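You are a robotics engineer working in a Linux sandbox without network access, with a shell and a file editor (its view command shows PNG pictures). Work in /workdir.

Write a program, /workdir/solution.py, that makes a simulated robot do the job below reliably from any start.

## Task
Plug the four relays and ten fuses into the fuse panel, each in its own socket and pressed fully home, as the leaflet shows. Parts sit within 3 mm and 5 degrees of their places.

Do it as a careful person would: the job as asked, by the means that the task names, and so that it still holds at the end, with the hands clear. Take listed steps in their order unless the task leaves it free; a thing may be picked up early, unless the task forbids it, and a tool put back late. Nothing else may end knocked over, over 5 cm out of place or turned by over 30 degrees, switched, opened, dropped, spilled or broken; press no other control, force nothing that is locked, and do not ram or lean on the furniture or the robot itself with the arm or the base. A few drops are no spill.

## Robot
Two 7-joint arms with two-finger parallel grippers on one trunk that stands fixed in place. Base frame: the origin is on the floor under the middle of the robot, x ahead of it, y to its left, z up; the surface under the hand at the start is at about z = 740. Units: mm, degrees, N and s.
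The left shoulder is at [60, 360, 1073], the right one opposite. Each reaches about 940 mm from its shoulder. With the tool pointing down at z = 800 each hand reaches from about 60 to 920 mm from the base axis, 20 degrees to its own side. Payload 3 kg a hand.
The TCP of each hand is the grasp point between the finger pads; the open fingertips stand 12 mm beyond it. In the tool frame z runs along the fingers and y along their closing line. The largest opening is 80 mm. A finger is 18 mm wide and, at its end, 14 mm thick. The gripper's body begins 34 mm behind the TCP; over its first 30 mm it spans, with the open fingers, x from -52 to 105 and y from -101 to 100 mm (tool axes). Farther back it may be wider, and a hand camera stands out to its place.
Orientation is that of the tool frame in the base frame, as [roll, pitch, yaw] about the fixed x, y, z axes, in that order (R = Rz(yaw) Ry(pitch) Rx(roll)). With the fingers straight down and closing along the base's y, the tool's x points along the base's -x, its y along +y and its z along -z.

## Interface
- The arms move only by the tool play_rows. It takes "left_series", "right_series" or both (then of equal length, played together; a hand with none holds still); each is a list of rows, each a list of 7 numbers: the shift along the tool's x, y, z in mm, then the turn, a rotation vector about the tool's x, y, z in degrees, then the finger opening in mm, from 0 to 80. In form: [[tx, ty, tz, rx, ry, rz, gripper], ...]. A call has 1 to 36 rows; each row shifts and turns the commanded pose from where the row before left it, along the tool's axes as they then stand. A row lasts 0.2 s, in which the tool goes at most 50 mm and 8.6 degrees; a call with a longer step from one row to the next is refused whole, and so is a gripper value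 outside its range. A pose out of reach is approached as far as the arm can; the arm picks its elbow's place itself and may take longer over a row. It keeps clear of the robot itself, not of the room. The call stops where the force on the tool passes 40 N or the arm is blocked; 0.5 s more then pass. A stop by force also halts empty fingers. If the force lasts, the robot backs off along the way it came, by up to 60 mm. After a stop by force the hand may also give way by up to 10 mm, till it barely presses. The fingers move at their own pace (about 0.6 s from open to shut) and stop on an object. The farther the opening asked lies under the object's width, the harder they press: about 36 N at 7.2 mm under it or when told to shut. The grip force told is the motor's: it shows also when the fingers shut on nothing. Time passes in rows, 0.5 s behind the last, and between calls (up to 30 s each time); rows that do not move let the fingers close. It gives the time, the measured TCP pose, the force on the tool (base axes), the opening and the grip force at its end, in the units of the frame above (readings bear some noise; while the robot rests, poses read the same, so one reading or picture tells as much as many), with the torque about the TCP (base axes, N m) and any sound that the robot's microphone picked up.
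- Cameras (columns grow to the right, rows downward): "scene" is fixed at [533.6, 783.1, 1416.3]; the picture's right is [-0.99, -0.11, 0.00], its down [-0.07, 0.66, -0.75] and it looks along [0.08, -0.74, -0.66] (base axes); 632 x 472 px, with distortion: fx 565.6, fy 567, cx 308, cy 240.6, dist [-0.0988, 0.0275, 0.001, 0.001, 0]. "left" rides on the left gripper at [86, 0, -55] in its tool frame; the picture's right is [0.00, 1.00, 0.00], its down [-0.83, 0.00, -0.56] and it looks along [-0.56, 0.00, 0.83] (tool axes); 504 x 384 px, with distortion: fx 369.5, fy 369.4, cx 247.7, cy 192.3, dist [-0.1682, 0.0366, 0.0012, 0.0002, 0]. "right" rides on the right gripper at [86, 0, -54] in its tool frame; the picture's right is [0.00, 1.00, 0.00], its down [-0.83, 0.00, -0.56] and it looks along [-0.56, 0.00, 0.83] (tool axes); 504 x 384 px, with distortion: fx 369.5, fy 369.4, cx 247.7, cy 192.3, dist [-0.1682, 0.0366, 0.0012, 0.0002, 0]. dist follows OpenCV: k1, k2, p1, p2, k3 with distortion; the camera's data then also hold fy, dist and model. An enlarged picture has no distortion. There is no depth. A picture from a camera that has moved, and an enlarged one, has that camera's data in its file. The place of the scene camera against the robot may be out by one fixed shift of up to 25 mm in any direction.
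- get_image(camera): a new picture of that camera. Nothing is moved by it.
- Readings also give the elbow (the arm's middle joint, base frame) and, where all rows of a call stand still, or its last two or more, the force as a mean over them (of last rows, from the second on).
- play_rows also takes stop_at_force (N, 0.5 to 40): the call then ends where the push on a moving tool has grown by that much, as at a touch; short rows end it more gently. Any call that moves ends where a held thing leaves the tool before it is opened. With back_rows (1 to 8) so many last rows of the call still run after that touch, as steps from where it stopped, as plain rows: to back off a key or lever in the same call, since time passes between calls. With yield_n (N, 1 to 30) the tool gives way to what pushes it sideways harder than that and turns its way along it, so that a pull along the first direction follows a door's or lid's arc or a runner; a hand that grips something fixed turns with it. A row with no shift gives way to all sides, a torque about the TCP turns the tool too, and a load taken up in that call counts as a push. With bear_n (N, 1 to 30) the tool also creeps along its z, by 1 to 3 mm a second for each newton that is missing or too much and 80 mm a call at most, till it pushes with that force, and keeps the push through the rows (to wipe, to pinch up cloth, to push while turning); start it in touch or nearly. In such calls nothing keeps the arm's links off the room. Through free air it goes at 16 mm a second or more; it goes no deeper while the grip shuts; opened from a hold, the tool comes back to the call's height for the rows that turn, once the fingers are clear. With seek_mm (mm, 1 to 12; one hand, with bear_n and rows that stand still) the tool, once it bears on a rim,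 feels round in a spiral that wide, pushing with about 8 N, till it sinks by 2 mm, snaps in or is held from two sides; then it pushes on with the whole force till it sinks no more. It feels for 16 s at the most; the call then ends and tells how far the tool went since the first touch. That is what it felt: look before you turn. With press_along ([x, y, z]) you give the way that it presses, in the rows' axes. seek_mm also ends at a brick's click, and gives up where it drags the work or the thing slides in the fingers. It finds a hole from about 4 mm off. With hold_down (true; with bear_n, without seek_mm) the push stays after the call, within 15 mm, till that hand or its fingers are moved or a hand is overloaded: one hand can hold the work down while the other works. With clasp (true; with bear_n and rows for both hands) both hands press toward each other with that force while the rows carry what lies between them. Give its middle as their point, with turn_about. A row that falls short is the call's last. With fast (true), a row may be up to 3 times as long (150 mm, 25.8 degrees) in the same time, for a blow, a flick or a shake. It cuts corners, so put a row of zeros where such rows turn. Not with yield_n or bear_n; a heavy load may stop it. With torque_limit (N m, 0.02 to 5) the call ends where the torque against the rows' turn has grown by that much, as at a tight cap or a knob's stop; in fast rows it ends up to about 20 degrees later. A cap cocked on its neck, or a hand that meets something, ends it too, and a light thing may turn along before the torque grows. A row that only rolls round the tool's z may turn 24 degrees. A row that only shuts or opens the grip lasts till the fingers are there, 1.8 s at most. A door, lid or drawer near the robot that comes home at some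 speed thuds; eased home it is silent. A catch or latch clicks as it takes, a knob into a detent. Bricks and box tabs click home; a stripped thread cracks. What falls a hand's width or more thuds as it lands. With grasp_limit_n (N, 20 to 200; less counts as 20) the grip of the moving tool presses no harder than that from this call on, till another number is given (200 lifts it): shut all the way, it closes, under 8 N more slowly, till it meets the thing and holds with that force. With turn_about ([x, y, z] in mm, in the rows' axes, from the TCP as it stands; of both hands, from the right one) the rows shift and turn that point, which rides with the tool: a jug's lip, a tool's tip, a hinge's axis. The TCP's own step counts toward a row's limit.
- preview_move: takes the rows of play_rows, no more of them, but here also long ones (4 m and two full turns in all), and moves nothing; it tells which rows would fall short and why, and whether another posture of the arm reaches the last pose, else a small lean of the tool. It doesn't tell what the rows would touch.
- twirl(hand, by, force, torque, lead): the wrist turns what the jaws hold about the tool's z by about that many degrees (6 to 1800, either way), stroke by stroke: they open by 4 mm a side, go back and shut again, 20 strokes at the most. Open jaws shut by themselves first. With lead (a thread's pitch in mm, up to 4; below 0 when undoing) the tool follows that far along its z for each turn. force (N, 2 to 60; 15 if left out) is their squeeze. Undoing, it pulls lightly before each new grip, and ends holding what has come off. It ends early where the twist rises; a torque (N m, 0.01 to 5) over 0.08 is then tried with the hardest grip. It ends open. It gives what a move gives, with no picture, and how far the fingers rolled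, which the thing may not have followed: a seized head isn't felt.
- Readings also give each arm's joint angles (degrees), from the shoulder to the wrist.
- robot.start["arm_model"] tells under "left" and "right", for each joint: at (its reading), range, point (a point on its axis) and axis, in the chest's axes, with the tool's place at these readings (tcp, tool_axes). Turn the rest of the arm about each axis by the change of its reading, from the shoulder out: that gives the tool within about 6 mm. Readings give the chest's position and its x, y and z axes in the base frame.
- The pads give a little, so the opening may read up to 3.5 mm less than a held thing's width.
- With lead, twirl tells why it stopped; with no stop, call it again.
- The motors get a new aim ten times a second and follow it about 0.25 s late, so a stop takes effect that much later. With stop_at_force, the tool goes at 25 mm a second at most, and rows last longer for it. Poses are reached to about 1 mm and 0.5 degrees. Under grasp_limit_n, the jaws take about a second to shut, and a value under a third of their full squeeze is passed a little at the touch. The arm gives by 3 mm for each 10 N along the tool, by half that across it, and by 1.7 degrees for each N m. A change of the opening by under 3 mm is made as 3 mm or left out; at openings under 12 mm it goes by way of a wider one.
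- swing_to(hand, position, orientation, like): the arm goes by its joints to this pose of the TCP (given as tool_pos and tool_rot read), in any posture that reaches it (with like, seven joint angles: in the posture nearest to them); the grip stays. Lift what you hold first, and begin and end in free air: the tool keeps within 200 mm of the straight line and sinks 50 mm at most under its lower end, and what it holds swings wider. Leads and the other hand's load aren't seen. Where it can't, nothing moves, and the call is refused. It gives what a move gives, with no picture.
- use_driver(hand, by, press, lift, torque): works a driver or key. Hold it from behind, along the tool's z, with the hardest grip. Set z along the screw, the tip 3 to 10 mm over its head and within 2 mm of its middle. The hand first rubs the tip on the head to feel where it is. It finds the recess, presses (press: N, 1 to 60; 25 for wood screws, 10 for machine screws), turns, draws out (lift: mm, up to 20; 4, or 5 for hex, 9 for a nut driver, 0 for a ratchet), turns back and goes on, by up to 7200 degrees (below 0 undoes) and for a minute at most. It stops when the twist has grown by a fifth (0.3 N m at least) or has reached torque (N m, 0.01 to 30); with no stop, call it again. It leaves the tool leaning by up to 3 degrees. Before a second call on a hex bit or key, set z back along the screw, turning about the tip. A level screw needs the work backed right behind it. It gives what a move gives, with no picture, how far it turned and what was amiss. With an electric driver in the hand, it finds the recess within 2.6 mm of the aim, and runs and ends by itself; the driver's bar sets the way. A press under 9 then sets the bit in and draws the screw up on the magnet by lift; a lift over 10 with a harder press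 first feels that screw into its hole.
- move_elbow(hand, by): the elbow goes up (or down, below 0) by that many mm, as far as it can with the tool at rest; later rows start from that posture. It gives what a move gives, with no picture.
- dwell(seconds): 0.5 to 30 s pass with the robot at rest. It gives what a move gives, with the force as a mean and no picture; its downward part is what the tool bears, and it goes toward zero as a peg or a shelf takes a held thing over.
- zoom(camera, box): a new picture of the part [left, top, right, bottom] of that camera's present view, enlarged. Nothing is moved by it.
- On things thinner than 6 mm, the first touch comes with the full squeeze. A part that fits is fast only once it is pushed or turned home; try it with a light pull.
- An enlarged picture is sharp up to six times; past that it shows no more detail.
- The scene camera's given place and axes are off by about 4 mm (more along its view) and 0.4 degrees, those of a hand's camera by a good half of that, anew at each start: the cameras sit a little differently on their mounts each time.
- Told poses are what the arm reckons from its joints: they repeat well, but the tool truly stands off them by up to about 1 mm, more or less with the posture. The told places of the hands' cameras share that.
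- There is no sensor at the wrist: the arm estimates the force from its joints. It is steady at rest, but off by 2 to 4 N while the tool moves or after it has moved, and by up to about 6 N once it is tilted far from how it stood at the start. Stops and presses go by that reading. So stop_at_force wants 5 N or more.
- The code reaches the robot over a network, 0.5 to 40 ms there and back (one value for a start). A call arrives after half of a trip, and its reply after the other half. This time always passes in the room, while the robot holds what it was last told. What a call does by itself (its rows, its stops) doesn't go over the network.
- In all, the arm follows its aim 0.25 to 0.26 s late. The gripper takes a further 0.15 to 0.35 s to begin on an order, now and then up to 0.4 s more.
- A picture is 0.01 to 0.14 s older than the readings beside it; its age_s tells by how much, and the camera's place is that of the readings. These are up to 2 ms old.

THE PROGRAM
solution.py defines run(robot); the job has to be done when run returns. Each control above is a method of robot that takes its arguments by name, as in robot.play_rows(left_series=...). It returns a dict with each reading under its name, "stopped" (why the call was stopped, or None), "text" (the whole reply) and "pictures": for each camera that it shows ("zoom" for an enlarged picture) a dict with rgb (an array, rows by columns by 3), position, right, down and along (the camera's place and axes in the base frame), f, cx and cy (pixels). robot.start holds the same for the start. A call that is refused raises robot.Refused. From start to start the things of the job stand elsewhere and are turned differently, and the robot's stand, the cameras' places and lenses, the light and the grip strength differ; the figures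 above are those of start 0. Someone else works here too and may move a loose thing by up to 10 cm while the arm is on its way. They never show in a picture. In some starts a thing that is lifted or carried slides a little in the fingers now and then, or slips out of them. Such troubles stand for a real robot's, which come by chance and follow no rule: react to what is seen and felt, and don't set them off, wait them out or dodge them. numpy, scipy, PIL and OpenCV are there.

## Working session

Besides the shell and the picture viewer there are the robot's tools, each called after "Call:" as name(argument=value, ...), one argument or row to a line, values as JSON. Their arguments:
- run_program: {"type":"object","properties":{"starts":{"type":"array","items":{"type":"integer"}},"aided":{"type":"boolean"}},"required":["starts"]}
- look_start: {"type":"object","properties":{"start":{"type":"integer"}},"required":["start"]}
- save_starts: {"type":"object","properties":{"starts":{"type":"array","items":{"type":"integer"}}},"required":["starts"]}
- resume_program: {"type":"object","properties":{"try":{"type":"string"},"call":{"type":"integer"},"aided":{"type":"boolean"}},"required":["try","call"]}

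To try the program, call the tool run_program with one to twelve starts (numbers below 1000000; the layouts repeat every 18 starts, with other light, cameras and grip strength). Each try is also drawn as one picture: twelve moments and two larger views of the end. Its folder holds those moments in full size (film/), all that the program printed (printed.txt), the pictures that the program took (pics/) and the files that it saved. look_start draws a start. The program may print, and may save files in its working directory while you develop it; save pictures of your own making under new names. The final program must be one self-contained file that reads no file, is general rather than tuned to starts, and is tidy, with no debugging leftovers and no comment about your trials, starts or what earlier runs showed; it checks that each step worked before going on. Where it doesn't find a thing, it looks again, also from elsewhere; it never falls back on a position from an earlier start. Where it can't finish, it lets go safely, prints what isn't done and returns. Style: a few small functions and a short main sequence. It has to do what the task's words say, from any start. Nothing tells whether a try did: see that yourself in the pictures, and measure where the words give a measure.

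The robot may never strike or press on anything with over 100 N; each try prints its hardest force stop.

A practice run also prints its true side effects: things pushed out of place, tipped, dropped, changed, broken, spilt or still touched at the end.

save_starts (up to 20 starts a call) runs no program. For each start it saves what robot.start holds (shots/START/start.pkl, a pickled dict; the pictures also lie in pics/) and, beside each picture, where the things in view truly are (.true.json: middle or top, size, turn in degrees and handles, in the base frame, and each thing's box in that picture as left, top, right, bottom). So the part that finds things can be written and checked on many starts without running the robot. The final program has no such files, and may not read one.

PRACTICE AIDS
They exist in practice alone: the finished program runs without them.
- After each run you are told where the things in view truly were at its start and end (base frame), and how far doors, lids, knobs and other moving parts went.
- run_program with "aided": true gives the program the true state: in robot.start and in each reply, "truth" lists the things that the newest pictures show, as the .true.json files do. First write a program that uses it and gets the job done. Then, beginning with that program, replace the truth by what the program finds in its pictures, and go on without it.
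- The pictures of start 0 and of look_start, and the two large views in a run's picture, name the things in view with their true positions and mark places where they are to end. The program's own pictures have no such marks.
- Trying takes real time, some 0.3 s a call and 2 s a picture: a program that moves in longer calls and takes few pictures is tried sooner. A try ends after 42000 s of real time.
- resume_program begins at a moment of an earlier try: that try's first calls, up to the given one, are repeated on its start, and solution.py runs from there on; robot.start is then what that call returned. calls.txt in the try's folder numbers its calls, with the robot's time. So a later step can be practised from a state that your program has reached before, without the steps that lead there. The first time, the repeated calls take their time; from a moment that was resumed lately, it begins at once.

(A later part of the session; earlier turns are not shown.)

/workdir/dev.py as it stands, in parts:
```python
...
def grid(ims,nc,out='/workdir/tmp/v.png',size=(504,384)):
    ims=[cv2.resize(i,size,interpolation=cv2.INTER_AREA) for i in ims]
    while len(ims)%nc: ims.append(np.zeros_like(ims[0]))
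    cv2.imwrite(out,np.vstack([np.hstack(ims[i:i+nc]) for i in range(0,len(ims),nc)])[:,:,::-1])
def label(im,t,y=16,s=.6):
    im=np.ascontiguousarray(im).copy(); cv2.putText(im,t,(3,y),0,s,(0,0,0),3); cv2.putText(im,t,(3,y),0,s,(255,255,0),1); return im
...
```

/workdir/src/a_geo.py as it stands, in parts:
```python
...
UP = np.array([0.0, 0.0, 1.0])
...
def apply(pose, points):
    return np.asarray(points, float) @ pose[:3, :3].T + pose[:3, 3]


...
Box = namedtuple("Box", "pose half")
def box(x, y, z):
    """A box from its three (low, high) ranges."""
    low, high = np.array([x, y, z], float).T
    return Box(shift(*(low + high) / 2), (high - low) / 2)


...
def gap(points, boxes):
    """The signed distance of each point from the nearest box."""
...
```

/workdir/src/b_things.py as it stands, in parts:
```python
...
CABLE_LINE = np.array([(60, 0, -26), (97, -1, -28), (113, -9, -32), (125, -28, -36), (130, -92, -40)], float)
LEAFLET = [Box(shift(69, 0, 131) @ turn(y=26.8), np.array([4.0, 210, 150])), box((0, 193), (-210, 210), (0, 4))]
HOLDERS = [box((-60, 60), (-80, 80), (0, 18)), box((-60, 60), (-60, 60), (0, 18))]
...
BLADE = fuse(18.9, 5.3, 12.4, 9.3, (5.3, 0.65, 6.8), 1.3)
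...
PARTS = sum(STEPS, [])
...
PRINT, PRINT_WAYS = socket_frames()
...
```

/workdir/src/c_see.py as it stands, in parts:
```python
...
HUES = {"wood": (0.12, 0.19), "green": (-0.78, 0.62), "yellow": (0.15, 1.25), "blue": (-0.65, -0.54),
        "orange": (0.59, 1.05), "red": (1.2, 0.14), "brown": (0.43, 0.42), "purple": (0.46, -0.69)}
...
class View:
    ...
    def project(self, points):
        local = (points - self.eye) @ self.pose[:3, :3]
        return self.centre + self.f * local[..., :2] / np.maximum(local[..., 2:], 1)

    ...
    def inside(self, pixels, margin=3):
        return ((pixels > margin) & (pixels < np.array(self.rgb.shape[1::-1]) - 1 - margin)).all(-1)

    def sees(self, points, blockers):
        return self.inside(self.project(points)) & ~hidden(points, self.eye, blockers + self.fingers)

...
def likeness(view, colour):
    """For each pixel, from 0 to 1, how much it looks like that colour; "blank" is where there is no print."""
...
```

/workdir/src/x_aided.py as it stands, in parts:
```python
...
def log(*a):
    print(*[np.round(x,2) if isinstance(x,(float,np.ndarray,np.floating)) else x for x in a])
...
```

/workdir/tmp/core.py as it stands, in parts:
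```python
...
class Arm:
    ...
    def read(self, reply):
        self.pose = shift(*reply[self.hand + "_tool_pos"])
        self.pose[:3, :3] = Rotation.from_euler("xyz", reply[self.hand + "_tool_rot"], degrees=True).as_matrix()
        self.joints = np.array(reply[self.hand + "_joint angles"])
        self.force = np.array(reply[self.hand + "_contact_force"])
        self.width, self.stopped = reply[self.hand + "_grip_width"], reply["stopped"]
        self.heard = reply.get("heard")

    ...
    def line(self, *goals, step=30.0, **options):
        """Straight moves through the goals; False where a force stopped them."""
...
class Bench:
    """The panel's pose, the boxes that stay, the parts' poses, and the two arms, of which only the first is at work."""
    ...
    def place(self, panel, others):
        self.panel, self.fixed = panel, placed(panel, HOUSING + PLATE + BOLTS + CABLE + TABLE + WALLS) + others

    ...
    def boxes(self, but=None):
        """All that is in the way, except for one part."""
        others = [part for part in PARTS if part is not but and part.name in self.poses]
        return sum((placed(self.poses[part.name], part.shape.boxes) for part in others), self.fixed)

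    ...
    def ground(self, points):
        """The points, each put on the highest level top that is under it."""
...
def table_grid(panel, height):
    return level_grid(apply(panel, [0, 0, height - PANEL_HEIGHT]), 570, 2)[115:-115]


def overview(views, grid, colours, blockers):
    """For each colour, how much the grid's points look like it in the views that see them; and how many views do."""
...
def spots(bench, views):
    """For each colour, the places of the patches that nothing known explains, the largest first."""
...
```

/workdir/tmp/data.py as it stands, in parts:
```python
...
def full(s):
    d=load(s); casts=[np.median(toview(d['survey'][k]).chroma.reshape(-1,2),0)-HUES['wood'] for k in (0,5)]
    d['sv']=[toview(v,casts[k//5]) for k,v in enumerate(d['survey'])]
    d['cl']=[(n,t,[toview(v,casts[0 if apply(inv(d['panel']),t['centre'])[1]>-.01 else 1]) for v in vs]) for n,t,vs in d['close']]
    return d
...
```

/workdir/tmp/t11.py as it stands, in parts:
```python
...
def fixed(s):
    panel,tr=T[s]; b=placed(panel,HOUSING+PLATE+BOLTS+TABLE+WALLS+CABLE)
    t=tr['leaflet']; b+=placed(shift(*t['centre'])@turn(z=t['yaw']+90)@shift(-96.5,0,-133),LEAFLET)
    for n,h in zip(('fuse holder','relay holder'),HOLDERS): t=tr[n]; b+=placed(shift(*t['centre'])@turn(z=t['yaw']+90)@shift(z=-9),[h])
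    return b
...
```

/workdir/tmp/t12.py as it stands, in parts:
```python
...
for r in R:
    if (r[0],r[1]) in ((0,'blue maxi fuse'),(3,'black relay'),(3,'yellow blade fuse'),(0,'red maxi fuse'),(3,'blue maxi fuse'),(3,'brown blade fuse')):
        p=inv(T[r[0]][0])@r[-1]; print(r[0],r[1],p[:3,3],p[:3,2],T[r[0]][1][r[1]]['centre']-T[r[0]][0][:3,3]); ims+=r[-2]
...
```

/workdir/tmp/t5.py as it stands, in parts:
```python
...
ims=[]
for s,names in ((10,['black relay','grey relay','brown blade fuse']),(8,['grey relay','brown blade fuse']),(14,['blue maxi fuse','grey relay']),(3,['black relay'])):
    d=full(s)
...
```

```bash
cd /workdir && cat src/i_find.py src/j_job.py src/x_aided.py
```

```text
# ---------------------------------------------------------------- finding things

# Where the left camera looks (panel x and y, distance, yaw, lean); the right one looks at the mirror image.
WIDE_SIGHTS = [(-170, 130, 380, 0, 18), (-170, 370, 380, 0, 18), (100, 370, 380, 0, 18), (110, 130, 380, 0, 12),
               (90, 20, 300, -170, 30)]
NEAR_SIGHTS = [(-90, 70, 270, 0, 6), (0, 170, 270, -90, 12), (95, 80, 270, -150, 18), (0, 50, 270, -30, 30),
               (-220, 250, 380, -60, 6), (170, 280, 380, -60, 6), (0, 480, 380, 0, 30)]


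def sightings(bench, sights):
    """The first arm's views of its side of the table."""
    arm, views = bench.arms[0], []
    for x, y, distance, yaw, lean in sights:
        with suppress(Trouble):
            point = apply(bench.panel, [x, arm.side * y, -PANEL_HEIGHT])
            arm.view_from_above(point, distance, bench.boxes(), arm.side * (yaw + np.array([0, -20, 20])), lean)
            views.append(arm.look())
    return views


def two_views(bench, point, distance, span):
    """A view of a point from above and one from aslant."""
    arm, views = bench.arm_for(point), []
    for yaws, lean in (((-45, -20, -70, -110, -160), 30), ((45, 20, 70, 110, 160), -3)):
        arm.view_from_above(point, distance, bench.boxes(), yaws, lean)
        views.append(arm.look(point, span))
    return views


def table_grid(panel, height):
    return level_grid(apply(panel, [0, 0, height - PANEL_HEIGHT]), 570, 2)[115:-115]


def overview(views, grid, colours, blockers):
    """For each colour, how much the grid's points look like it in the views that see them; and how many views do."""
    total, count = np.zeros((len(colours), *grid.shape[:2])), np.zeros(grid.shape[:2])
    for view in views:
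        pixels = view.project(grid)
        seen = view.inside(pixels)
        seen[seen] = view.sees(grid[seen], blockers)
        total += seen * np.array([sample(likeness(view, colour), pixels) for colour in colours])
        count += seen
    return total / np.maximum(count, 1), count


def white_patch(views, grid, patch, border, turn_limit, blockers):
    """The pose on a grid of a white patch, given as a box, that has no other white within a border box."""
    cells = level_grid(np.zeros(3), 2 * int(border.half.max() * 0.65), 2)
    pattern = 2 * np.clip(0.5 - gap(cells, [patch]) / 2, 0, 1) - (gap(cells, [border]) < 0)
    white = overview(views, grid, ["white"], blockers)[0][0]
    score, pose = best_places(white, grid, pattern, np.arange(-turn_limit, turn_limit + 1), 1)[0]
    if score < 0.4:
        raise Trouble("the leaflet or a holder is not seen")
    return pose


def furniture(views, panel):
    """The boxes of the leaflet, found by the white margin along its foot, and of the two empty holders."""
    margin, border = box((0, 9), (-210, 210), (-9, 9)), box((-9, 9), (-230, 230), (-9, 9))
    boxes = placed(white_patch(views, table_grid(panel, 0), margin, border, 30, placed(panel, HOUSING)) @ shift(-2), LEAFLET)
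    for holder in HOLDERS:
        patch, border = (Box(np.eye(4), holder.half + more) for more in (0, 12))
        top = white_patch(views, table_grid(panel, 18), patch, border, 45, [Box(b.pose, b.half + 8) for b in boxes])
        boxes += placed(top @ shift(z=-18), [holder])
    return boxes


def family(part):
    return part.colour if part.colour in HUES else "plain"


def spots(bench, views):
    """For each colour, the places of the patches that nothing known explains, the largest first."""
    colours, grid = sorted({family(part) for part in PARTS}), bench.ground(table_grid(bench.panel, 0)) + 7 * UP
    known = bench.fixed + [Box(b.pose, b.half + 2.5) for b in bench.boxes()[len(bench.fixed):]]
    images = overview(views, grid, colours, known)[0]
    images[colours.index("plain")] *= gap(grid - 3 * UP, known) > 3.5
    found = {}
    for colour, image in zip(colours, images):
        patches = cv2.morphologyEx(np.uint8((image > 0.3) & (image == images.max(0))), cv2.MORPH_OPEN, np.ones((2, 2)))
        count, labels = cv2.connectedComponents(cv2.dilate(patches, np.ones((2, 2))))
        weights = sorted((image * patches * (labels == k) for k in range(1, count)), key=np.sum, reverse=True)
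        found[colour] = [np.tensordot(w, grid, 2) / w.sum() - 7 * UP for w in weights if w.sum() > 3]
    marks = apply(bench.panel, PRINT + UP)
    covered = marks[overview(views, marks[None], ["blank"], known)[0][0, 0] > 0.3]
    crowds = norm(covered[:, None] - covered, axis=2) < 25
    if crowds.any() and crowds.sum(1).max() > 7:
        found["plain"].insert(0, covered[crowds[crowds.sum(1).argmax()]].mean(0))
    return found


def body_points(shape, pose):
    steps = np.array(list(itertools.product(np.linspace(-0.35, 0.35, 5), repeat=3)))
    return apply(pose, shape.middle + steps * [shape.width, shape.thickness, shape.height])[None]


def tint(part, pose, views, blockers):
    """The share of a part's body that shows its colour in the views; None where they don't see it."""
    shares, count = overview(views, body_points(part.shape, pose), [family(part)], blockers)
    return shares[0][count > 0].mean() if (count > 0).mean() > 0.3 else None


def inspect(bench, parts, point):
    """Look closely at a place, and note the pose of whichever of these parts lies there."""
    foot, floor = bench.ground(point), bench.panel[2, 3] - PANEL_HEIGHT
    views, blockers = two_views(bench, foot + 6 * UP, 190, 90), near(bench.boxes(), foot, 200)
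    (pose, score, share), part = max(((locate(part, views, foot, floor, blockers), part) for part in parts), key=lambda f: f[0][1])
    shade = np.median(sample(views[0].light, views[0].project(body_points(part.shape, pose))))
    if part.colour in GREYS:
        part = min(parts, key=lambda relay: abs(shade - {"black": -0.5, "grey": 0.1}[relay.colour]))
    colour = tint(part, pose, views, blockers) or 0
    log("inspect", [p.name for p in parts], "->", part.name, apply(pose, part.shape.middle), pose[2, :3], score, share, colour, shade, apply(pose, part.shape.middle) - foot)
    for view in views: note("inspect", part, view, pose=pose, panel=bench.panel, foot=foot, parts=[p.name for p in parts], blockers=[tuple(b) for b in blockers])
    if score > 0.5 and share > 0.55 and colour > 0.4:
        bench.poses[part.name] = settled(part.shape, pose, bench.fixed)


def survey(bench, views):
    """Forget the loose parts that the views show are gone, and seek the missing ones where the views hint at them."""
    for part in bench.loose():
        if (tint(part, bench.poses[part.name], views, bench.boxes(part)) or 1) < 0.2:
            log("gone", part.name)
            del bench.poses[part.name]
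    tried = []
    for _ in range(3):
        places = []
        for colour, points in spots(bench, views).items() if bench.missing() else ():
            fresh = [point for point in points if all(norm(point - old) > 8 for c, old in tried if c == colour)]
            places += [(colour, point) for point in fresh[:len(bench.missing(colour))]]
        for colour, point in sorted(places, key=lambda place: -bench.arms[0].side * place[1][1]):
            tried.append((colour, point))
            with suppress(Trouble):
                inspect(bench, bench.missing(colour), point)


def find(bench, part):
    """Seek a part where it was last, then round that place, then all over the table."""
    last = bench.poses.pop(part.name, None)
    if last is not None:
        point = bench.ground(apply(last, part.shape.middle))
        with suppress(Trouble):
            inspect(bench, [part], point)
            if part.name not in bench.poses:
                survey(bench, two_views(bench, point, 340, 400))
    for sights in (WIDE_SIGHTS, NEAR_SIGHTS):
        if part.name not in bench.poses:
            views = sightings(bench, sights)
            bench.use(bench.arms[1])
            survey(bench, views + sightings(bench, sights))
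    if part.name not in bench.poses:
        raise Lost("it is not found")


def first_look(bench):
    """The panel's rough pose, with the room round it and all that the leaflet may take up."""
    arm = bench.arms[0]
    bench.arms[1].swing(HOME)
    for x, y in ((660, 20), (600, -100), (680, 140), (520, 40)):
        arm.go([arm.eye_on(np.array([x, y, 790.0]), 350, 0, lean) for lean in (12, 0)], [], np.array([0, 9]))
        pose, quality = find_panel(arm.look(), 790)
        log("first", untwist(pose), quality)
        if quality > 0.5:
            panel = shift(*pose[:3, 3]) @ turn(z=untwist(pose)[5])
            screen = placed(panel @ shift(140, 0, -PANEL_HEIGHT), [Box(LEAFLET[0].pose, np.array([4.0, 400, 150]))])
            bench.place(panel, screen)
            return
    raise Trouble("the panel is not found")


def tune(bench):
    """Feel the panel's height with the first arm, and fit its camera's pose and colour cast."""
    arm, boxes = bench.arms[0], bench.boxes()
    arm.go([hand_pose(apply(bench.panel, [-30, arm.side * 30, 32]), 0, 0)], boxes)
    arm.grip(20)
    if not arm.touch(moved(arm.aim, -40 * UP)):
        raise Trouble("the panel is not felt")
    panel = shift(z=arm.pose[2, 3] - 12 - bench.panel[2, 3]) @ bench.panel
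    arm.opening, point, views = 80.0, apply(panel, [0, arm.side * 30, 0]), []
    arm.line(moved(arm.pose, 50 * UP))
    for yaw, lean in ((0, 18), (-70, 6), (70, 0)):
        arm.view_from_above(point, 210, boxes, arm.side * yaw * np.array([1, 0.7]), lean)
        views.append(arm.look(point, 170))
    arm.lens, bench.panel = calibrate(views, panel, find_fingers(arm.look(arm.pose[:3, 3], 110), arm.width), arm.lens)
    log("cal", untwist(arm.lens), untwist(bench.panel))
    arm.cast = arm.cast + np.median(sightings(bench, WIDE_SIGHTS[:1])[0].chroma, (0, 1)) - HUES["wood"]


def take_stock(bench):
    """Find the panel, what stands round it, and the parts."""
    first_look(bench)
    views = []
    for arm in list(bench.arms):
        bench.use(arm)
        tune(bench)
        views += sightings(bench, WIDE_SIGHTS)
    bench.place(bench.panel, furniture(views, bench.panel))
    log("furniture", *[untwist(b.pose)[[0, 1, 5]] for b in bench.fixed[-3:]])
    for view in views: note("survey", PARTS[0], view, panel=bench.panel)
    survey(bench, views)


# ---------------------------------------------------------------- handling the parts

SEARCH = [(0, 0), (0, 0.6), (0, -0.6), (0.8, 0), (-0.8, 0), (0, 0), (0, 1.2), (0, -1.2)]


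def check_grip(arm, plan):
    if not -4 < arm.width - plan.width < 2:
        log("  width", arm.width, plan.width)
        raise Trouble("it is not well between the fingers")


def pick(bench, part, plan):
    """Look once more where the part lies, grasp it and lift it."""
    arm, shape, pose = bench.use(plan.arm), part.shape, bench.poses[part.name]
    down, middle = sinking(plan.tool), apply(pose, shape.middle)
    boxes = near(bench.boxes(part), middle, 150)
    arm.approach(moved(plan.tool, -12 * down) @ shift(z=-45), plan.tool, bench.boxes())
    arm.grip(plan.width + 2 * plan.play)
    view = arm.look(middle, 60)
    seen, score = relocate(part, view, pose, boxes, 8, np.arange(-12, 13, 4)[:, None] * UP)
    seen, share = fit_part(shape, [view], seen, boxes, (1, 1, 0.05, 0.01, 0.01, 2), (1, 0.7, 0.5))
    log("pick", part.name, arm.hand, "lean", np.degrees(np.arccos(-plan.tool[2, 2])), "w", plan.width, "moved", apply(seen, shape.middle) - middle, untwist(seen @ inv(pose))[5], score, share)
    note("pick", part, view, pose=seen, panel=bench.panel)
    if share < 0.6:
        raise Trouble("it is not where it was")
    bench.poses[part.name], tool = seen, seen @ inv(pose) @ plan.tool
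    low = tip_level(tool, plan.width) < lowest(shape, seen) + TIP_GAP + 0.6
    if not arm.line(moved(tool, -12 * down), moved(tool, -4 * down), step=5, stop_at_force=9):
        raise Trouble("the fingers met something")
    met = arm.touch(moved(tool, 3 * low * down))
    log(" touch", low, met, arm.pose[:3, 3] - tool[:3, 3])
    arm.grip(0)
    arm.hold = inv(arm.pose) @ seen
    arm.hold[1, 3] = (inv(tool) @ seen)[1, 3]
    log(" shut", arm.width, untwist(arm.hold)[:3])
    check_grip(arm, plan)
    arm.line(moved(arm.aim, -8 * down), moved(arm.aim, -45 * down), step=15)
    check_grip(arm, plan)


def let_go(arm):
    arm.hold = None
    arm.grip(arm.width + 6)
    arm.line(moved(arm.aim, 10 * UP), moved(arm.aim, 45 * UP))


def put(bench, part, plan):
    """Lay the held part down at the plan's goal."""
    arm, tool = plan.arm, plan.goal @ inv(plan.arm.hold)
    arm.approach(moved(tool, 35 * UP), tool, bench.boxes(part))
    check_grip(arm, plan)
    met = arm.touch(moved(tool, 7 * UP), 9, 5) or arm.touch(moved(tool, -3 * UP))
    log(" put", met, arm.pose[:3, 3] - tool[:3, 3], arm.width)
    bench.poses[part.name] = moved(plan.goal, (arm.pose - tool)[:3, 3] * [1, 1, 0])
    let_go(arm)


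def sight(bench, part, arm, goal):
    """From a picture of the held part with its pins on the panel: renew its pose in the hand, and give the socket's pose."""
    shape, held, boxes = part.shape, arm.pose @ arm.hold, near(bench.boxes(part), goal[:3, 3], 150)
    tips = -shape.pin * UP
    view = arm.look(apply(held, tips / 2), 55)
    panel, printed, count = fit_panel(view, bench.panel, boxes + placed(held, shape.boxes), (0.7, 0.7, 0.2, 0.05, 0.05, 0.2), (1.2, 1, 0.8, 0.5))
    socket, closing = panel @ inv(bench.panel) @ goal, arm.pose[:3, 1]
    held = shift(z=-lowest(shape, inv(socket) @ held)) @ held
    tries = []
    for reach, tilts, slack in ((2, [0], 0.3), (6, range(-20, 21, 4), 3)):
        seen, score = relocate(part, view, held, boxes, reach, np.outer(tilts, closing))
        seen = shift(z=-lowest(shape, inv(socket) @ seen)) @ seen
        seen, share = fit_part(shape, [view], seen, boxes, np.r_[1, 1, 0.03, 0.3 + slack * np.abs(closing)], (1, 0.7, 0.5, 0.3), tips)
        log(" sight", untwist(inv(bench.panel) @ panel)[:3], printed, count, "part", untwist(inv(arm.pose @ arm.hold) @ seen), score, share)
        tries.append((share - slack / 30, seen))
        if share > 0.8:
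            break
    share, seen = max(tries, key=lambda found: found[0])
    note("sight", part, view, pose=seen, panel=panel, held=held, arm=arm.pose, panel0=bench.panel, goal=goal)
    if share < 0.4:
        raise Trouble("it has shifted in the fingers")
    arm.hold = inv(arm.pose) @ seen
    return socket


def bear_down(arm, tool, force):
    """Sink on the upright line of a tool pose till that force is met; True where something snaps home first.

    The arm gives by turning about its shoulder, so the aim is led toward the shoulder as the load grows."""
    out = tool[:3, 3] - arm.chain.points[1]
    slant = 0.72 * out[2] * out * [1, 1, 0] / (out[:2] @ out[:2])
    while arm.aim[2, 3] > tool[2, 3] - 25:
        sag = max(arm.pose[2, 3] - arm.aim[2, 3], 0)
        moving = arm.line(moved(tool, (arm.aim[2, 3] - 1.5 - tool[2, 3]) * UP + slant * min(sag + 0.8, 2 * sag)))
        log("   bear", (arm.pose - tool)[:3, 3], arm.pose[2, 3] - arm.aim[2, 3], arm.force, arm.heard)
        if "snap" in (arm.heard or ""):
            return True
        if not moving or arm.force[2] > force or norm((arm.pose - tool)[:2, 3]) > 2.5:
            break
    return False


def unload(arm, rise):
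    arm.line(arm.pose, moved(arm.pose, rise * UP), step=5)


def feel_panel(bench, part, arm, goal):
    """Set the held part's pins down beside their slots and look: gives the socket's pose."""
    tool = goal @ inv(arm.hold)
    beside = moved(tool, part.shape.pin * UP - 3.5 * unit(tool[:3, 0] * [1, 1, 0]))
    if not (arm.touch(moved(beside, 7 * UP), 9, 5) or arm.touch(moved(beside, -6 * UP))):
        raise Trouble("its pins do not meet the panel")
    log(" ref", (arm.pose - beside)[:3, 3], arm.force)
    return sight(bench, part, arm, goal)


def plug(bench, part, plan):
    """Feel the held part's pins into their slots and push it in; True where it snapped home."""
    arm, pin, tool = plan.arm, part.shape.pin, plan.goal @ inv(plan.arm.hold)
    arm.approach(moved(tool, (pin + 30) * UP), tool, bench.boxes(part))
    check_grip(arm, plan)
    socket = None
    for offset in SEARCH:
        socket = feel_panel(bench, part, arm, plan.goal) if socket is None else socket
        tool = socket @ shift(*offset) @ inv(arm.hold)
        arm.line(moved(arm.aim, 2 * UP), moved(tool, (pin + 2) * UP), moved(tool, (pin + 1) * UP), step=3)
        home = bear_down(arm, tool, 7)
        log(" probe", offset, untwist(inv(socket) @ arm.pose @ arm.hold)[:2], "depth", tool[2, 3] + pin - arm.pose[2, 3], arm.force)
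        pushed = arm.pose[2, 3] < tool[2, 3] + pin - 0.9
        home = home or pushed and bear_down(arm, tool, 32)
        proud = arm.pose[2, 3] - tool[2, 3]
        log(" push", untwist(inv(socket) @ arm.pose @ arm.hold), arm.force, home, arm.width)
        if home or proud < 3 and norm((arm.pose - tool)[:2, 3]) < 1.5:
            bench.poses[part.name] = socket
            unload(arm, 0)
            let_go(arm)
            return home
        unload(arm, pin - proud + 3 + 9 * pushed)
        socket = None if pushed else socket
    raise Trouble("its pins do not find their slots")


def press(bench, part):
    """Press on a plugged part's head with shut fingertips, and feel whether it is home."""
    arm, socket = bench.arms[0], bench.poses[part.name]
    tool = hand_pose(apply(socket, (part.shape.height + 12) * UP), np.degrees(np.arctan2(-arm.aim[0, 1], arm.aim[1, 1])), 0)
    arm.grip(0)
    arm.line(moved(tool, (part.shape.pin + 8) * UP))
    arm.touch(moved(tool, -3 * UP))
    home = bear_down(arm, tool, 33) or -1.5 < arm.pose[2, 3] - tool[2, 3] < 0.6
    log(" press", arm.pose[2, 3] - tool[2, 3], arm.force, arm.heard)
    unload(arm, 50)
    if not home:
        raise Trouble("it is not home")


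def drag(bench, part):
    """Draw a part that the fingers can't take toward the open table."""
    arm, tool, way = plan_drag(bench.arms, part.shape, bench.poses[part.name], bench.boxes(part))
    bench.use(arm).approach(moved(tool, 45 * UP), tool, bench.boxes())
    arm.grip(0)
    met = arm.touch(moved(tool, 6 * UP), 9, 5) or arm.touch(moved(tool, -4 * UP))
    log("drag", part.name, arm.hand, untwist(tool), way, met, (arm.pose - tool)[:3, 3])
    arm.line(moved(arm.aim, -2 * UP), moved(arm.aim, way - 2 * UP), step=4, stop_at_force=20)
    log(" dragged", (arm.pose - tool)[:3, 3], arm.force, arm.stopped)
    bench.poses[part.name] = moved(bench.poses[part.name], (arm.pose - tool)[:3, 3] * [1, 1, 0])
    arm.line(moved(arm.aim, 50 * UP))


def set_down(bench, part):
    """Lay the held part on a free spot of the table."""
    arm, boxes = bench.arms[0], bench.boxes(part)
    spots = level_grid(apply(bench.panel, [-190, arm.side * 60, 20 - PANEL_HEIGHT]), 70, 10).reshape(-1, 3)
    spot = spots[gap(spots, [b for b in boxes if b.half.max() < 200]).argmax()]
    tools = np.array([hand_pose(spot + 50 * UP, yaw, lean) for yaw in range(-90, 91, 45) for lean in (0, 25, 50)])
    arm.go(tools, boxes, 4 * np.abs((tools @ arm.hold)[:, 2, 2]))
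    arm.touch(moved(arm.aim, -70 * UP), 7, 3)
    bench.poses[part.name] = arm.pose @ arm.hold
    let_go(arm)


def recover(bench, part):
    """After trouble, rise and empty the hand."""
    arm = bench.arms[0]
    if arm.hold is not None and arm.width < 3:
        arm.hold = None
    arm.line(moved(arm.aim, 40 * UP), step=15)
    if arm.hold is not None:
        set_down(bench, part)


def advance(bench, part, stuck):
    """Take a part one step on its way; True once it is home."""
    plan = None if stuck else plan_way(bench.arms, part, bench.poses[part.name], bench.panel, bench.boxes(part))
    if plan is None:
        drag(bench, part)
        find(bench, part)
        return False
    pick(bench, part, plan)
    if plan.goal[2, 2] < 0.9:
        put(bench, part, plan)
        if part.shape is RELAY:
            inspect(bench, part, apply(bench.poses[part.name], part.shape.middle))
        return False
    if not plug(bench, part, plan):
        press(bench, part)
    note("done", part, plan.arm.look(plan.goal[:3, 3], 60), pose=plan.goal, panel=bench.panel)
    return True


def fit_in(bench, part, refused):
    """Get one part home, starting afresh after each trouble; True where that worked."""
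    troubles, lost = 0, part.name not in bench.poses
    for _ in range(5):
        try:
            if lost:
                recover(bench, part)
                find(bench, part)
            stuck, lost = lost and troubles % 3 == 0 and troubles > 0, False
            if advance(bench, part, stuck):
                return True
        except (Trouble, refused) as trouble:
            print(f"{part.name}: {trouble}")
            troubles, lost = troubles + 1, True
    return False

import pickle, time, traceback
NOTES=[]; TRUTH={}
def log(*a):
    print(*[np.round(x,2) if isinstance(x,(float,np.ndarray,np.floating)) else x for x in a])
def keep(v):
    d=dict(v.__dict__); [d.pop(k) for k in ('tone','chroma','light')]; d['fingers']=[tuple(b) for b in d['fingers']]; return d
def note(what,part,view,**k):
    NOTES.append((what,part.name,keep(view),k))
def find(bench,part):
    p=np.array(TRUTH[part.name]['centre']); a=bench.arm_for(p)
    a.view_from_above(p,300,bench.boxes(part)); a.look()
    inspect(bench,part,np.array(TRUTH[part.name]['centre']))
def setup(robot):
    np.set_printoptions(precision=2,suppress=True,linewidth=200)
    truth=TRUTH; truth.update({t['name']:t for t in robot.start['truth']})
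    z=robot.zoom
    def zoom(**k):
        r=z(**k)
        for t in r.get('truth',[]): truth[t['name']]=t
        return r
    robot.zoom=zoom
    bench=Bench(robot); bench.arms[1].swing(HOME)
    a=bench.arms[0]
    a.go([a.eye_on(np.array([660,20,790.]),350,0,12)],[])
    v=a.look(); panel,sc=find_panel(v,790)
    bench.panel=panel=shift(*panel[:3,3])@turn(z=untwist(panel)[5])
    bench.fixed=boxes=placed(panel,HOUSING+TABLE+CABLE+WALLS)+placed(panel@shift(170,0,-50),[Box(LEAFLET[0].pose,np.array([4.,400,150]))])
    for a in list(bench.arms):
        bench.use(a)
        a.go([hand_pose(apply(panel,[-30,a.side*30,12+14]),0,0)],boxes)
        a.grip(20)
        t=a.touch(shift(z=-28)@a.aim)
        panel[2,3]=a.pose[2,3]-12
        a.opening=80.
        a.line(shift(z=50)@a.pose)
        views=[]
        for yaw,lean in ((0,20),(-70,5),(70,0)):
            p=apply(panel,[0,a.side*30,0])
            a.go([a.eye_on(p,210,yaw*a.side*f,lean-l) for f in (1,.6) for l in (0,15)],boxes,np.arange(4)*.3); views.append(a.look(p,170))
        a.lens,panel=calibrate(views,panel,find_fingers(a.look(a.pose[:3,3],110),a.width),a.lens); log('cal',untwist(a.lens),untwist(panel))
        for x,y in ((-170,130),(-170,370),(100,370)):
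            a.go([a.eye_on(apply(panel,[x,a.side*y,-50]),380,0,l) for l in (20,10,0)],boxes,np.arange(3)*.3); v=a.look()
            if y==130: a.cast=np.median(v.chroma.reshape(-1,2),0)-HUES['wood']
    bench.panel=panel
    b=placed(panel,HOUSING+PLATE+BOLTS+TABLE+WALLS+CABLE)
    t=truth['leaflet'] if 'leaflet' in truth else None
    b+=placed(shift(*t['centre'])@turn(z=t['yaw']+90)@shift(-96.5,0,-133),LEAFLET) if t else boxes[-1:]
    for n in HOLDERS: t=truth[n]; b+=placed(shift(*t['centre'])@turn(z=t['yaw']+90)@shift(z=-9),HOLDERS[n])
    bench.fixed=b
    for part in PARTS:
        if part.name in truth: bench.poses[part.name]=shift(*truth[part.name]['centre'])@turn(x=90)@shift(*-part.shape.middle)
    return bench,truth
def run(robot):
    bench,truth=setup(robot)
    todo=[PARTS[k] for k in (0,4,8,9,11,13)]
    for part in sorted(todo,key=lambda p:-truth[p.name]['centre'][1] if p.name in truth else 0):
        if part.name in truth: inspect(bench,part,np.array(truth[part.name]['centre']))
    res=[]
    for part in todo:
        try: res.append(fit_in(bench,part,robot.Refused))
        except Exception as e:
            log('CRASH',part.name,repr(e),traceback.format_exc()[-400:]); a=bench.arms[0]; a.hold=None; a.grip(45); a.line(moved(a.pose,60*UP)); res.append(False)
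        pickle.dump(NOTES,open('notes.pkl','wb'))
    bench.arms[0].travel(HOME,bench.boxes())
    print('\n'*40,np.int32(res))
```

```bash
cd /workdir && ls . tmp | head -120; cat tmp/t24.py; cat tmp/data.py; cat tmp/dev.py 2>/dev/null || cat dev.py; cat tmp/notes.py
```

```text
.:
build.sh
dev.py
lib0.py
mont.py
pics
runs
shots
solution.py
src
start0
tmp

tmp:
ba.py
ba8.pkl
core.py
data.py
ik.py
loc2.pkl
m_left0.png
m_left1.png
m_right0.png
m_right1.png
m_scene0.png
m_scene1.png
mont.py
notes.py
o2.py
o3.py
ortho.py
poses.pkl
s0.png
s1.png
s10.png
s11.png
s12.png
s13.png
s14.png
s15.png
s16.png
s17.png
s18.png
s19.png
s2.png
s3.png
s4.png
s5.png
s6.png
s7.png
s8.png
s9.png
t1.py
t10.py
t11.py
t12.py
t13.py
t14.py
t15.py
t16.py
t17.py
t18.py
t2.py
t20.py
t21.py
t22.py
t23.py
t24.py
t25.py
t3.py
t4.py
t5.py
t6.py
t7.py
t8.py
t9.py
truths.pkl
v.png
v2.png
import sys; sys.path.insert(0,'/workdir/tmp')
from data import *
from t11 import T,fixed
from multiprocessing import Pool
def job(s):
    d=full(s); panel=d['panel']; t0=time.time(); tr=T[s][1]
    f=furniture(d['sv'],panel); t1=time.time()
    out=f'{s} '+' '.join(str(untwist(inv(a.pose)@b.pose)[[0,1,5]].round().astype(int)) for a,b in zip(fixed(s)[-3:],f[1:]))
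    b=Bench.__new__(Bench); b.poses={}; b.place(panel,f)
    sp=spots(b,d['sv']); out+=f' t {t1-t0:.0f} {time.time()-t1:.0f} '
    for p in PARTS:
        c=[(norm(x[:2]-tr[p.name]['centre'][:2]),i) for i,x in enumerate(sp[family(p)])]
        e=min(c) if c else (999,-1)
        out+=(f'{e[0]:.0f}'+(f'[{p.name} #{e[1]}]' if e[1]>=len(b.missing(family(p))) else '')+' ') if e[0]<30 else f'[MISS {p.name}] '
    return out+str({c:len(v)-len(b.missing(c)) for c,v in sp.items() if len(v)!=len(b.missing(c))})
if __name__=='__main__':
    for o in Pool(2).imap(job,[int(a) for a in sys.argv[1:]] or range(18)): print(o,flush=True)
import sys; sys.path.insert(0,'/workdir')
from dev import *
import os,re
def datasets():
    out={}
    for f in sorted(glob.glob('/workdir/runs/0*/data.pkl')):
        n,s=re.findall(r'(\d+)_start(\d+)',f)[0]
        if int(n)>=9: out[int(s)]=f
    return dict(sorted(out.items()))
def load(s): return pickle.load(open(datasets()[s],'rb'))
def full(s):
    d=load(s); casts=[np.median(toview(d['survey'][k]).chroma.reshape(-1,2),0)-HUES['wood'] for k in (0,5)]
    d['sv']=[toview(v,casts[k//5]) for k,v in enumerate(d['survey'])]
    d['cl']=[(n,t,[toview(v,casts[0 if apply(inv(d['panel']),t['centre'])[1]>-.01 else 1]) for v in vs]) for n,t,vs in d['close']]
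    return d
BYNAME={p.name:p for p in PARTS}
import sys,pickle,glob,importlib,time
import numpy as np, cv2
src=''.join(open(f).read() for f in sorted(glob.glob('/workdir/src/[a-w]_*.py')))
open('/workdir/tmp/core.py','w').write(src); sys.path.insert(0,'/workdir/tmp')
from core import *
np.set_printoptions(precision=2,suppress=True,linewidth=200)
def toview(d,cast=None):
    v=View.__new__(View); v.__dict__.update(d); v.fingers=[Box(*b) for b in d['fingers']]
    v.tone=np.log(cv2.GaussianBlur(v.rgb.astype(np.float32), (0, 0), 0.8) + 25)
    logs = np.log(cv2.GaussianBlur(v.rgb.astype(np.float32), (0, 0), 0.7) + 12)
    cast=cast if cast is not None else d.get('cast',np.zeros(2))
    v.chroma, light = -np.diff(logs, axis=2)-np.float32(cast), logs.mean(2)
    wood=likeness(v,'wood')>.5; v.light=light-(np.median(light[wood]) if wood.mean()>.05 else 5.2); return v
def grid(ims,nc,out='/workdir/tmp/v.png',size=(504,384)):
    ims=[cv2.resize(i,size,interpolation=cv2.INTER_AREA) for i in ims]
    while len(ims)%nc: ims.append(np.zeros_like(ims[0]))
    cv2.imwrite(out,np.vstack([np.hstack(ims[i:i+nc]) for i in range(0,len(ims),nc)])[:,:,::-1])
def label(im,t,y=16,s=.6):
    im=np.ascontiguousarray(im).copy(); cv2.putText(im,t,(3,y),0,s,(0,0,0),3); cv2.putText(im,t,(3,y),0,s,(255,255,0),1); return im
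def overlay(v,shape,pose,blockers=[],im=None,col=(0,255,255)):
    im=v.rgb.copy() if im is None else im
    p,n,c,m=outline(shape,pose,v,blockers)[:4]
    for (x,y),cc in zip(v.project(p),c): cv2.circle(im,(int(x*16),int(y*16)),24 if cc else 12,col if cc else (255,0,255),-1,cv2.LINE_AA,4)
    return im
import sys; sys.path.insert(0,'/workdir/tmp')
from data import *
def notes(run): return [(w,BYNAME[n],toview(v),k) for w,n,v,k in pickle.load(open(glob.glob(f'/workdir/runs/{run}/notes.pkl')[0],'rb'))]
def draw(i,w,part,v,k,dots=True):
    im=v.rgb.copy()
    if dots:
        if 'pose' in k: im=overlay(v,part.shape,k['pose'],im=im)
        if 'panel' in k:
            for x,y in v.project(apply(k['panel'],PRINT)):
                if abs(x)<2000 and abs(y)<2000: cv2.circle(im,(int(x*16),int(y*16)),20,(255,0,0),-1,cv2.LINE_AA,4)
    return label(im,f'{i} {w} {part.name}')
if __name__=='__main__':
    N=notes(sys.argv[1]); sel=[int(a) for a in sys.argv[2:]] or range(len(N))
    ims=[draw(i,*N[i]) for i in sel]
    if len(ims)>20: grid(ims,7,size=(280,213))
    elif len(ims)>6: grid(ims,4,size=(440,335))
    else: grid(ims,3)
```

```bash
cd /workdir && export OMP_NUM_THREADS=1 OPENBLAS_NUM_THREADS=1 && cat > tmp/t26.py <<'E'
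import sys; sys.path.insert(0,'/workdir/tmp')
from data import *
from t11 import T,fixed
from multiprocessing import Pool
def job(s):
    d=full(s); panel=d['panel']; tr=T[s][1]
    b=Bench.__new__(Bench); b.poses={}; b.place(panel,fixed(s)[-4:])
    grid_=b.ground(table_grid(panel,0))+7*UP
    ims,cnt=overview(d['sv'],grid_,['plain','blank'],b.fixed)
    g=gap(grid_-3*UP,b.fixed)>3.5
    im=np.uint8(255*np.dstack([ims[0]*g,ims[0],ims[0]]))
    sp=spots(b,d['sv'])
    im=np.ascontiguousarray(im)
    def px(p): q=(p[:2]-grid_[0,0,:2])/2; return int(q[1]),int(q[0])
    for i,p in enumerate(sp['plain']): cv2.putText(im,str(i),px(p),0,.5,(255,0,0),1)
    for n in('black relay','grey relay'): cv2.circle(im,px(np.array(tr[n]['centre'])),14,(0,255,0))
    return label(im[::1],str(s))
if __name__=='__main__':
    grid(Pool(2).map(job,[int(a) for a in sys.argv[1:]]),2,size=(571*3//2,341*3//2))
E
python tmp/t26.py 0 4 10 11
```

```text
(no output)
```

View /workdir/tmp/v.png

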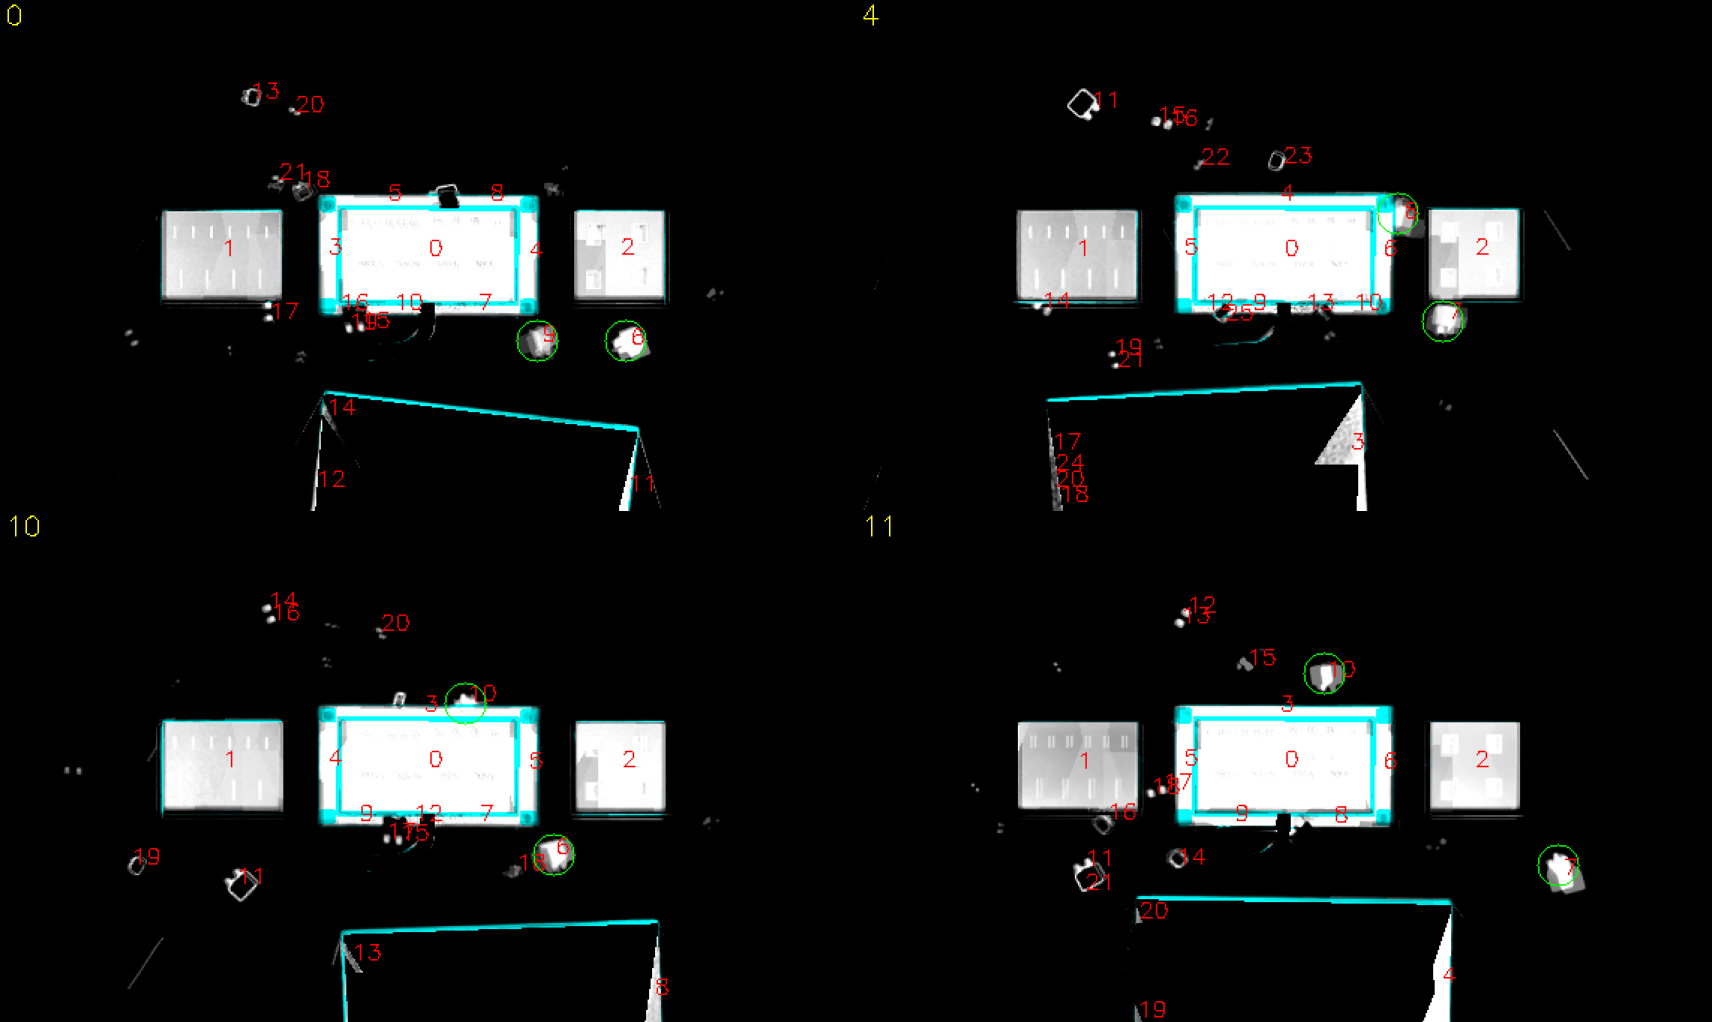

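```bash
cd /workdir && export OMP_NUM_THREADS=1 OPENBLAS_NUM_THREADS=1 && python - <<'E'
import re
s=open('src/i_find.py').read()
a=s.index('def spots('); b=s.index('def body_points')
s=s[:a]+'''def patches(image, grid):
    """The middles of an image's patches, the largest first."""
    strong = cv2.morphologyEx(np.uint8(image > 0.3), cv2.MORPH_OPEN, np.ones((2, 2)))
    count, labels = cv2.connectedComponents(cv2.dilate(strong, np.ones((2, 2))))
    weights = sorted((image * strong * (labels == k) for k in range(1, count)), key=np.sum, reverse=True)
    return [np.tensordot(w, grid, 2) / w.sum() for w in weights if w.sum() > 3]


def spots(bench, views):
    """For each colour, the places that show it where nothing known lies. Black and grey show on wood, or by hiding print."""
    colours, table = sorted({part.colour for part in PARTS} & set(HUES)), table_grid(bench.panel, 3.5)
    grid, known = bench.ground(table) + 7 * UP, [Box(b.pose, b.half + 3) for b in bench.boxes()]
    images = overview(views, grid, colours, bench.fixed + known[len(bench.fixed):])[0]
    found = {colour: patches(image * (image == images.max(0)), grid) for colour, image in zip(colours, images)}
    found["plain"] = patches(overview(views, table, ["plain"], known)[0][0], table)
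    marks = apply(bench.panel, PRINT + UP)
    covered = marks[overview(views, marks[None], ["blank"], bench.fixed + known[len(bench.fixed):])[0][0, 0] > 0.3]
    crowds = norm(covered[:, None] - covered, axis=2) < 25
    if crowds.any() and crowds.sum(1).max() > 7:
        log("blank", crowds.sum(1).max())
        found["plain"].insert(0, covered[crowds[crowds.sum(1).argmax()]].mean(0))
    return found


'''+s[b:]
open('src/i_find.py','w').write(s)
s=open('src/b_things.py').read()
s=s.replace("np.array([4.0, 210, 150])), box((0, 193), (-210, 210), (0, 4))]","np.array([4.0, 218, 150])), box((0, 193), (-218, 218), (0, 4))]")
open('src/b_things.py','w').write(s)
E
grep -n "log" dev.py tmp/t11.py | head; echo 'import core; core.log=lambda *a: print(*a); core.note=lambda *a,**k: None' >> dev.py; time python tmp/t24.py | cut -c1-330
```

```text
dev.py:9:    v.tone=np.log(cv2.GaussianBlur(v.rgb.astype(np.float32), (0, 0), 0.8) + 25)
dev.py:10:    logs = np.log(cv2.GaussianBlur(v.rgb.astype(np.float32), (0, 0), 0.7) + 12)
dev.py:12:    v.chroma, light = -np.diff(logs, axis=2)-np.float32(cast), logs.mean(2)
0 [ 0 -3  0] [0 1 0] [0 1 0] t 6 6 7 2 9 1 8 7 4 7 6 3 3 6 5 4 {'brown': 4, 'plain': 9}
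1 [ 0 -4  0] [ 1 -1  0] [-1 -1  0] t 6 6 16 5 7 7 7 8 3 7 2 5 4 6 3 3 {'brown': 2, 'plain': 11}
2 [1 1 0] [ 1 -1  0] [1 1 0] t 6 6 9 7 7 5 8 6 5 5 3 6 4 5 4 4 {'brown': 1, 'plain': 14}
3 [ 0 -1  0] [0 0 0] [0 0 0] t 6 6 11 4 7 3 8 7 6 5 3 3 3 4 4 4 {'brown': 2, 'plain': 13}
4 [0 3 0] [1 2 0] [-1  0  0] t 6 6 10 3 6 10 3 8 7 8 7 2 5 7 2 2 {'brown': 4, 'plain': 13}
5 [ 2  0 -1] [0 0 0] [2 0 0] t 6 6 10[black relay #2] 6 15 7 5 5 6 6 3 4 5 3 4 7 {'brown': 1, 'plain': 12}
6 [ 1 -4  0] [-1 -1  0] [1 1 0] t 6 6 5 11 11 9 6 6 [MISS green maxi fuse] 5 3 4 6 5[brown blade fuse #1] 5 4 {'brown': 1, 'plain': 12}
7 [1 1 0] [-1  0 -1] [ 0 -1  0] t 6 6 3[black relay #2] 4 10 6 5 6 5 7 6 2 5 4[brown blade fuse #1] 3 4 {'brown': 1, 'plain': 12}
8 [1 0 0] [-1  2  0] [-1  0  0] t 6 6 9 2 5 11 7 7 8 4 2 4 6 3 4 5 {'brown': 3, 'plain': 14}
9 [-1  2  0] [1 2 0] [-1  0  0] t 6 6 5[black relay #2] 9 3 2 7 4 5 8 4 2 2 3[brown blade fuse #1] 5 5 {'brown': 3, 'plain': 10}
10 [ 1 -1  0] [-1  0  0] [1 0 0] t 6 6 7[black relay #2] 6 5 2 6 7 5 6 3 4 3 4[brown blade fuse #1] [MISS blue blade fuse] 4 {'blue': -1, 'brown': 1, 'plain': 9}
11 [1 1 0] [-1  1  0] [-1 -1  0] t 6 6 6 3 16 4 8 8 7 7 6 1 3 3 6 0 {'brown': 1, 'plain': 9}
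12 [-1  2  0] [1 2 0] [-1  2  0] t 6 6 7 6 7 13 8 8 5 6 3 5 4 2[brown blade fuse #1] 3 4 {'brown': 2, 'plain': 9}
13 [ 1 -1  0] [0 1 0] [ 0 -1  0] t 6 6 5 9 6 9 5 6 5 7 3 3 3 4[brown blade fuse #1] 4 2 {'brown': 1, 'plain': 11}
14 [ 1 -1 -1] [-2  0  0] [0 0 0] t 6 7 2 11 5 6 5 7 7 8 5 3 4 5 4 3 {'brown': 4, 'plain': 9}
15 [ 0 -4  0] [ 0 -1  0] [0 1 0] t 6 6 9 9 5 12 5 6 6 6 4 2 3 3 4 4 {'brown': 1, 'plain': 12}
16 [-1 -6  0] [0 2 0] [-2 -2  0] t 6 6 8 11 5 4 5 8 5 5 4 5 6 3 3 2 {'brown': 1, 'plain': 11}
blank 10
blank 10
blank 11
17 [ 0 -1  1] [1 2 0] [-1  2  0] t 6 6 11 3 3 8 5 4 5 8 2 4 5 2 3 6 {'brown': 1, 'plain': 12}
real	2m2.055s
user	3m54.403s
sys	0m2.247s
```

```bash
cd /workdir && export OMP_NUM_THREADS=1 OPENBLAS_NUM_THREADS=1 && cat > tmp/t26.py <<'E'
import sys; sys.path.insert(0,'/workdir/tmp')
from data import *
from t11 import T,fixed
d=full(10); tr=T[10][1]; p=np.array(tr['blue blade fuse']['centre'])
ims=[]
for v in d['sv']:
    x,y=v.project(p).astype(int)
    if v.inside(np.array([x,y]),22):
        c=v.rgb[y-20:y+20,x-20:x+20]; l=likeness(v,'blue')[y-20:y+20,x-20:x+20]
        ims+=[label(cv2.resize(c,(240,240)),str(v.sees(p[None],fixed(10)))),np.uint8(255*np.dstack([l]*3))]
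        print(v.chroma[y-1:y+2,x-1:x+2].reshape(-1,2).mean(0))
grid(ims,6,size=(240,240))
E
python tmp/t26.py
```

```text
[-0.14 -0.28]
[-0.1  -0.18]
```

View /workdir/tmp/v.png

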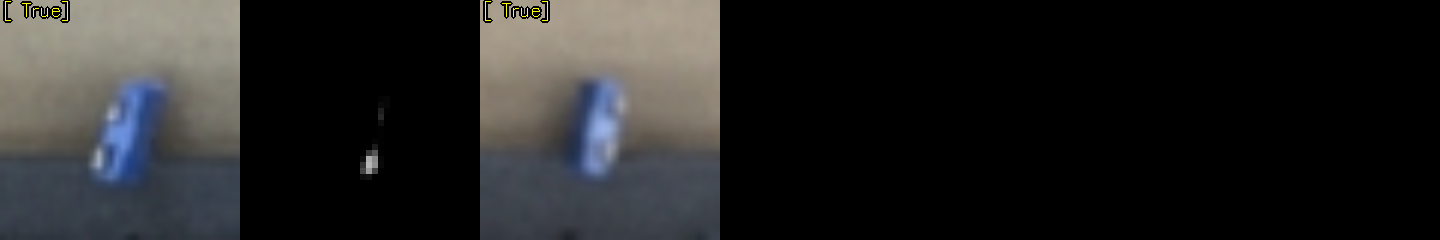

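```bash
cd /workdir && export OMP_NUM_THREADS=1 OPENBLAS_NUM_THREADS=1 && cat > tmp/t26.py <<'E'
import sys; sys.path.insert(0,'/workdir/tmp')
from data import *
from t11 import T,fixed
im=np.full((900,900,3),255,np.uint8)
COL=dict(yellow=(200,200,0),red=(255,0,0),green=(0,170,0),brown=(120,70,20),blue=(0,0,255),purple=(160,0,200),orange=(255,140,0))
def px(c): return int(400+c[0]*300),int(550-c[1]*300)
for s in range(18):
    d=full(s); tr=T[s][1]
    for part in PARTS:
        if part.colour not in COL: continue
        p=np.array(tr[part.name]['centre'])
        for v in d['sv']:
            x,y=v.project(p).astype(int)
            if v.inside(np.array([x,y]),22) and v.sees(p[None]+3*UP,fixed(s))[0]:
                c=v.chroma[y-9:y+10,x-9:x+10].reshape(-1,2); k=np.argsort(-(c-HUES['wood'])@(np.array(HUES[part.colour])-HUES['wood']))[:50]
                cv2.circle(im,px(np.median(c[k],0)),2 if part.shape is BLADE else 1,COL[part.colour],-1)
    for v in d['sv']:
        for q in apply(d['panel'],[(-72,0,-44),(-50,0,0),(0,130,-44),(0,-130,-44),(-62,0,-20)]):
            x,y=v.project(q).astype(int)
            if v.inside(np.array([x,y]),5): cv2.circle(im,px(v.chroma[y,x]),1,(0,0,0),-1)
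for n,h in HUES.items(): cv2.circle(im,px(h),8,(0,0,0),1); cv2.line(im,px((0,0)),px(h),(190,190,190))
cv2.imwrite('tmp/v.png',im[:,:,::-1])
E
python tmp/t26.py
```

```text
(no output)
```

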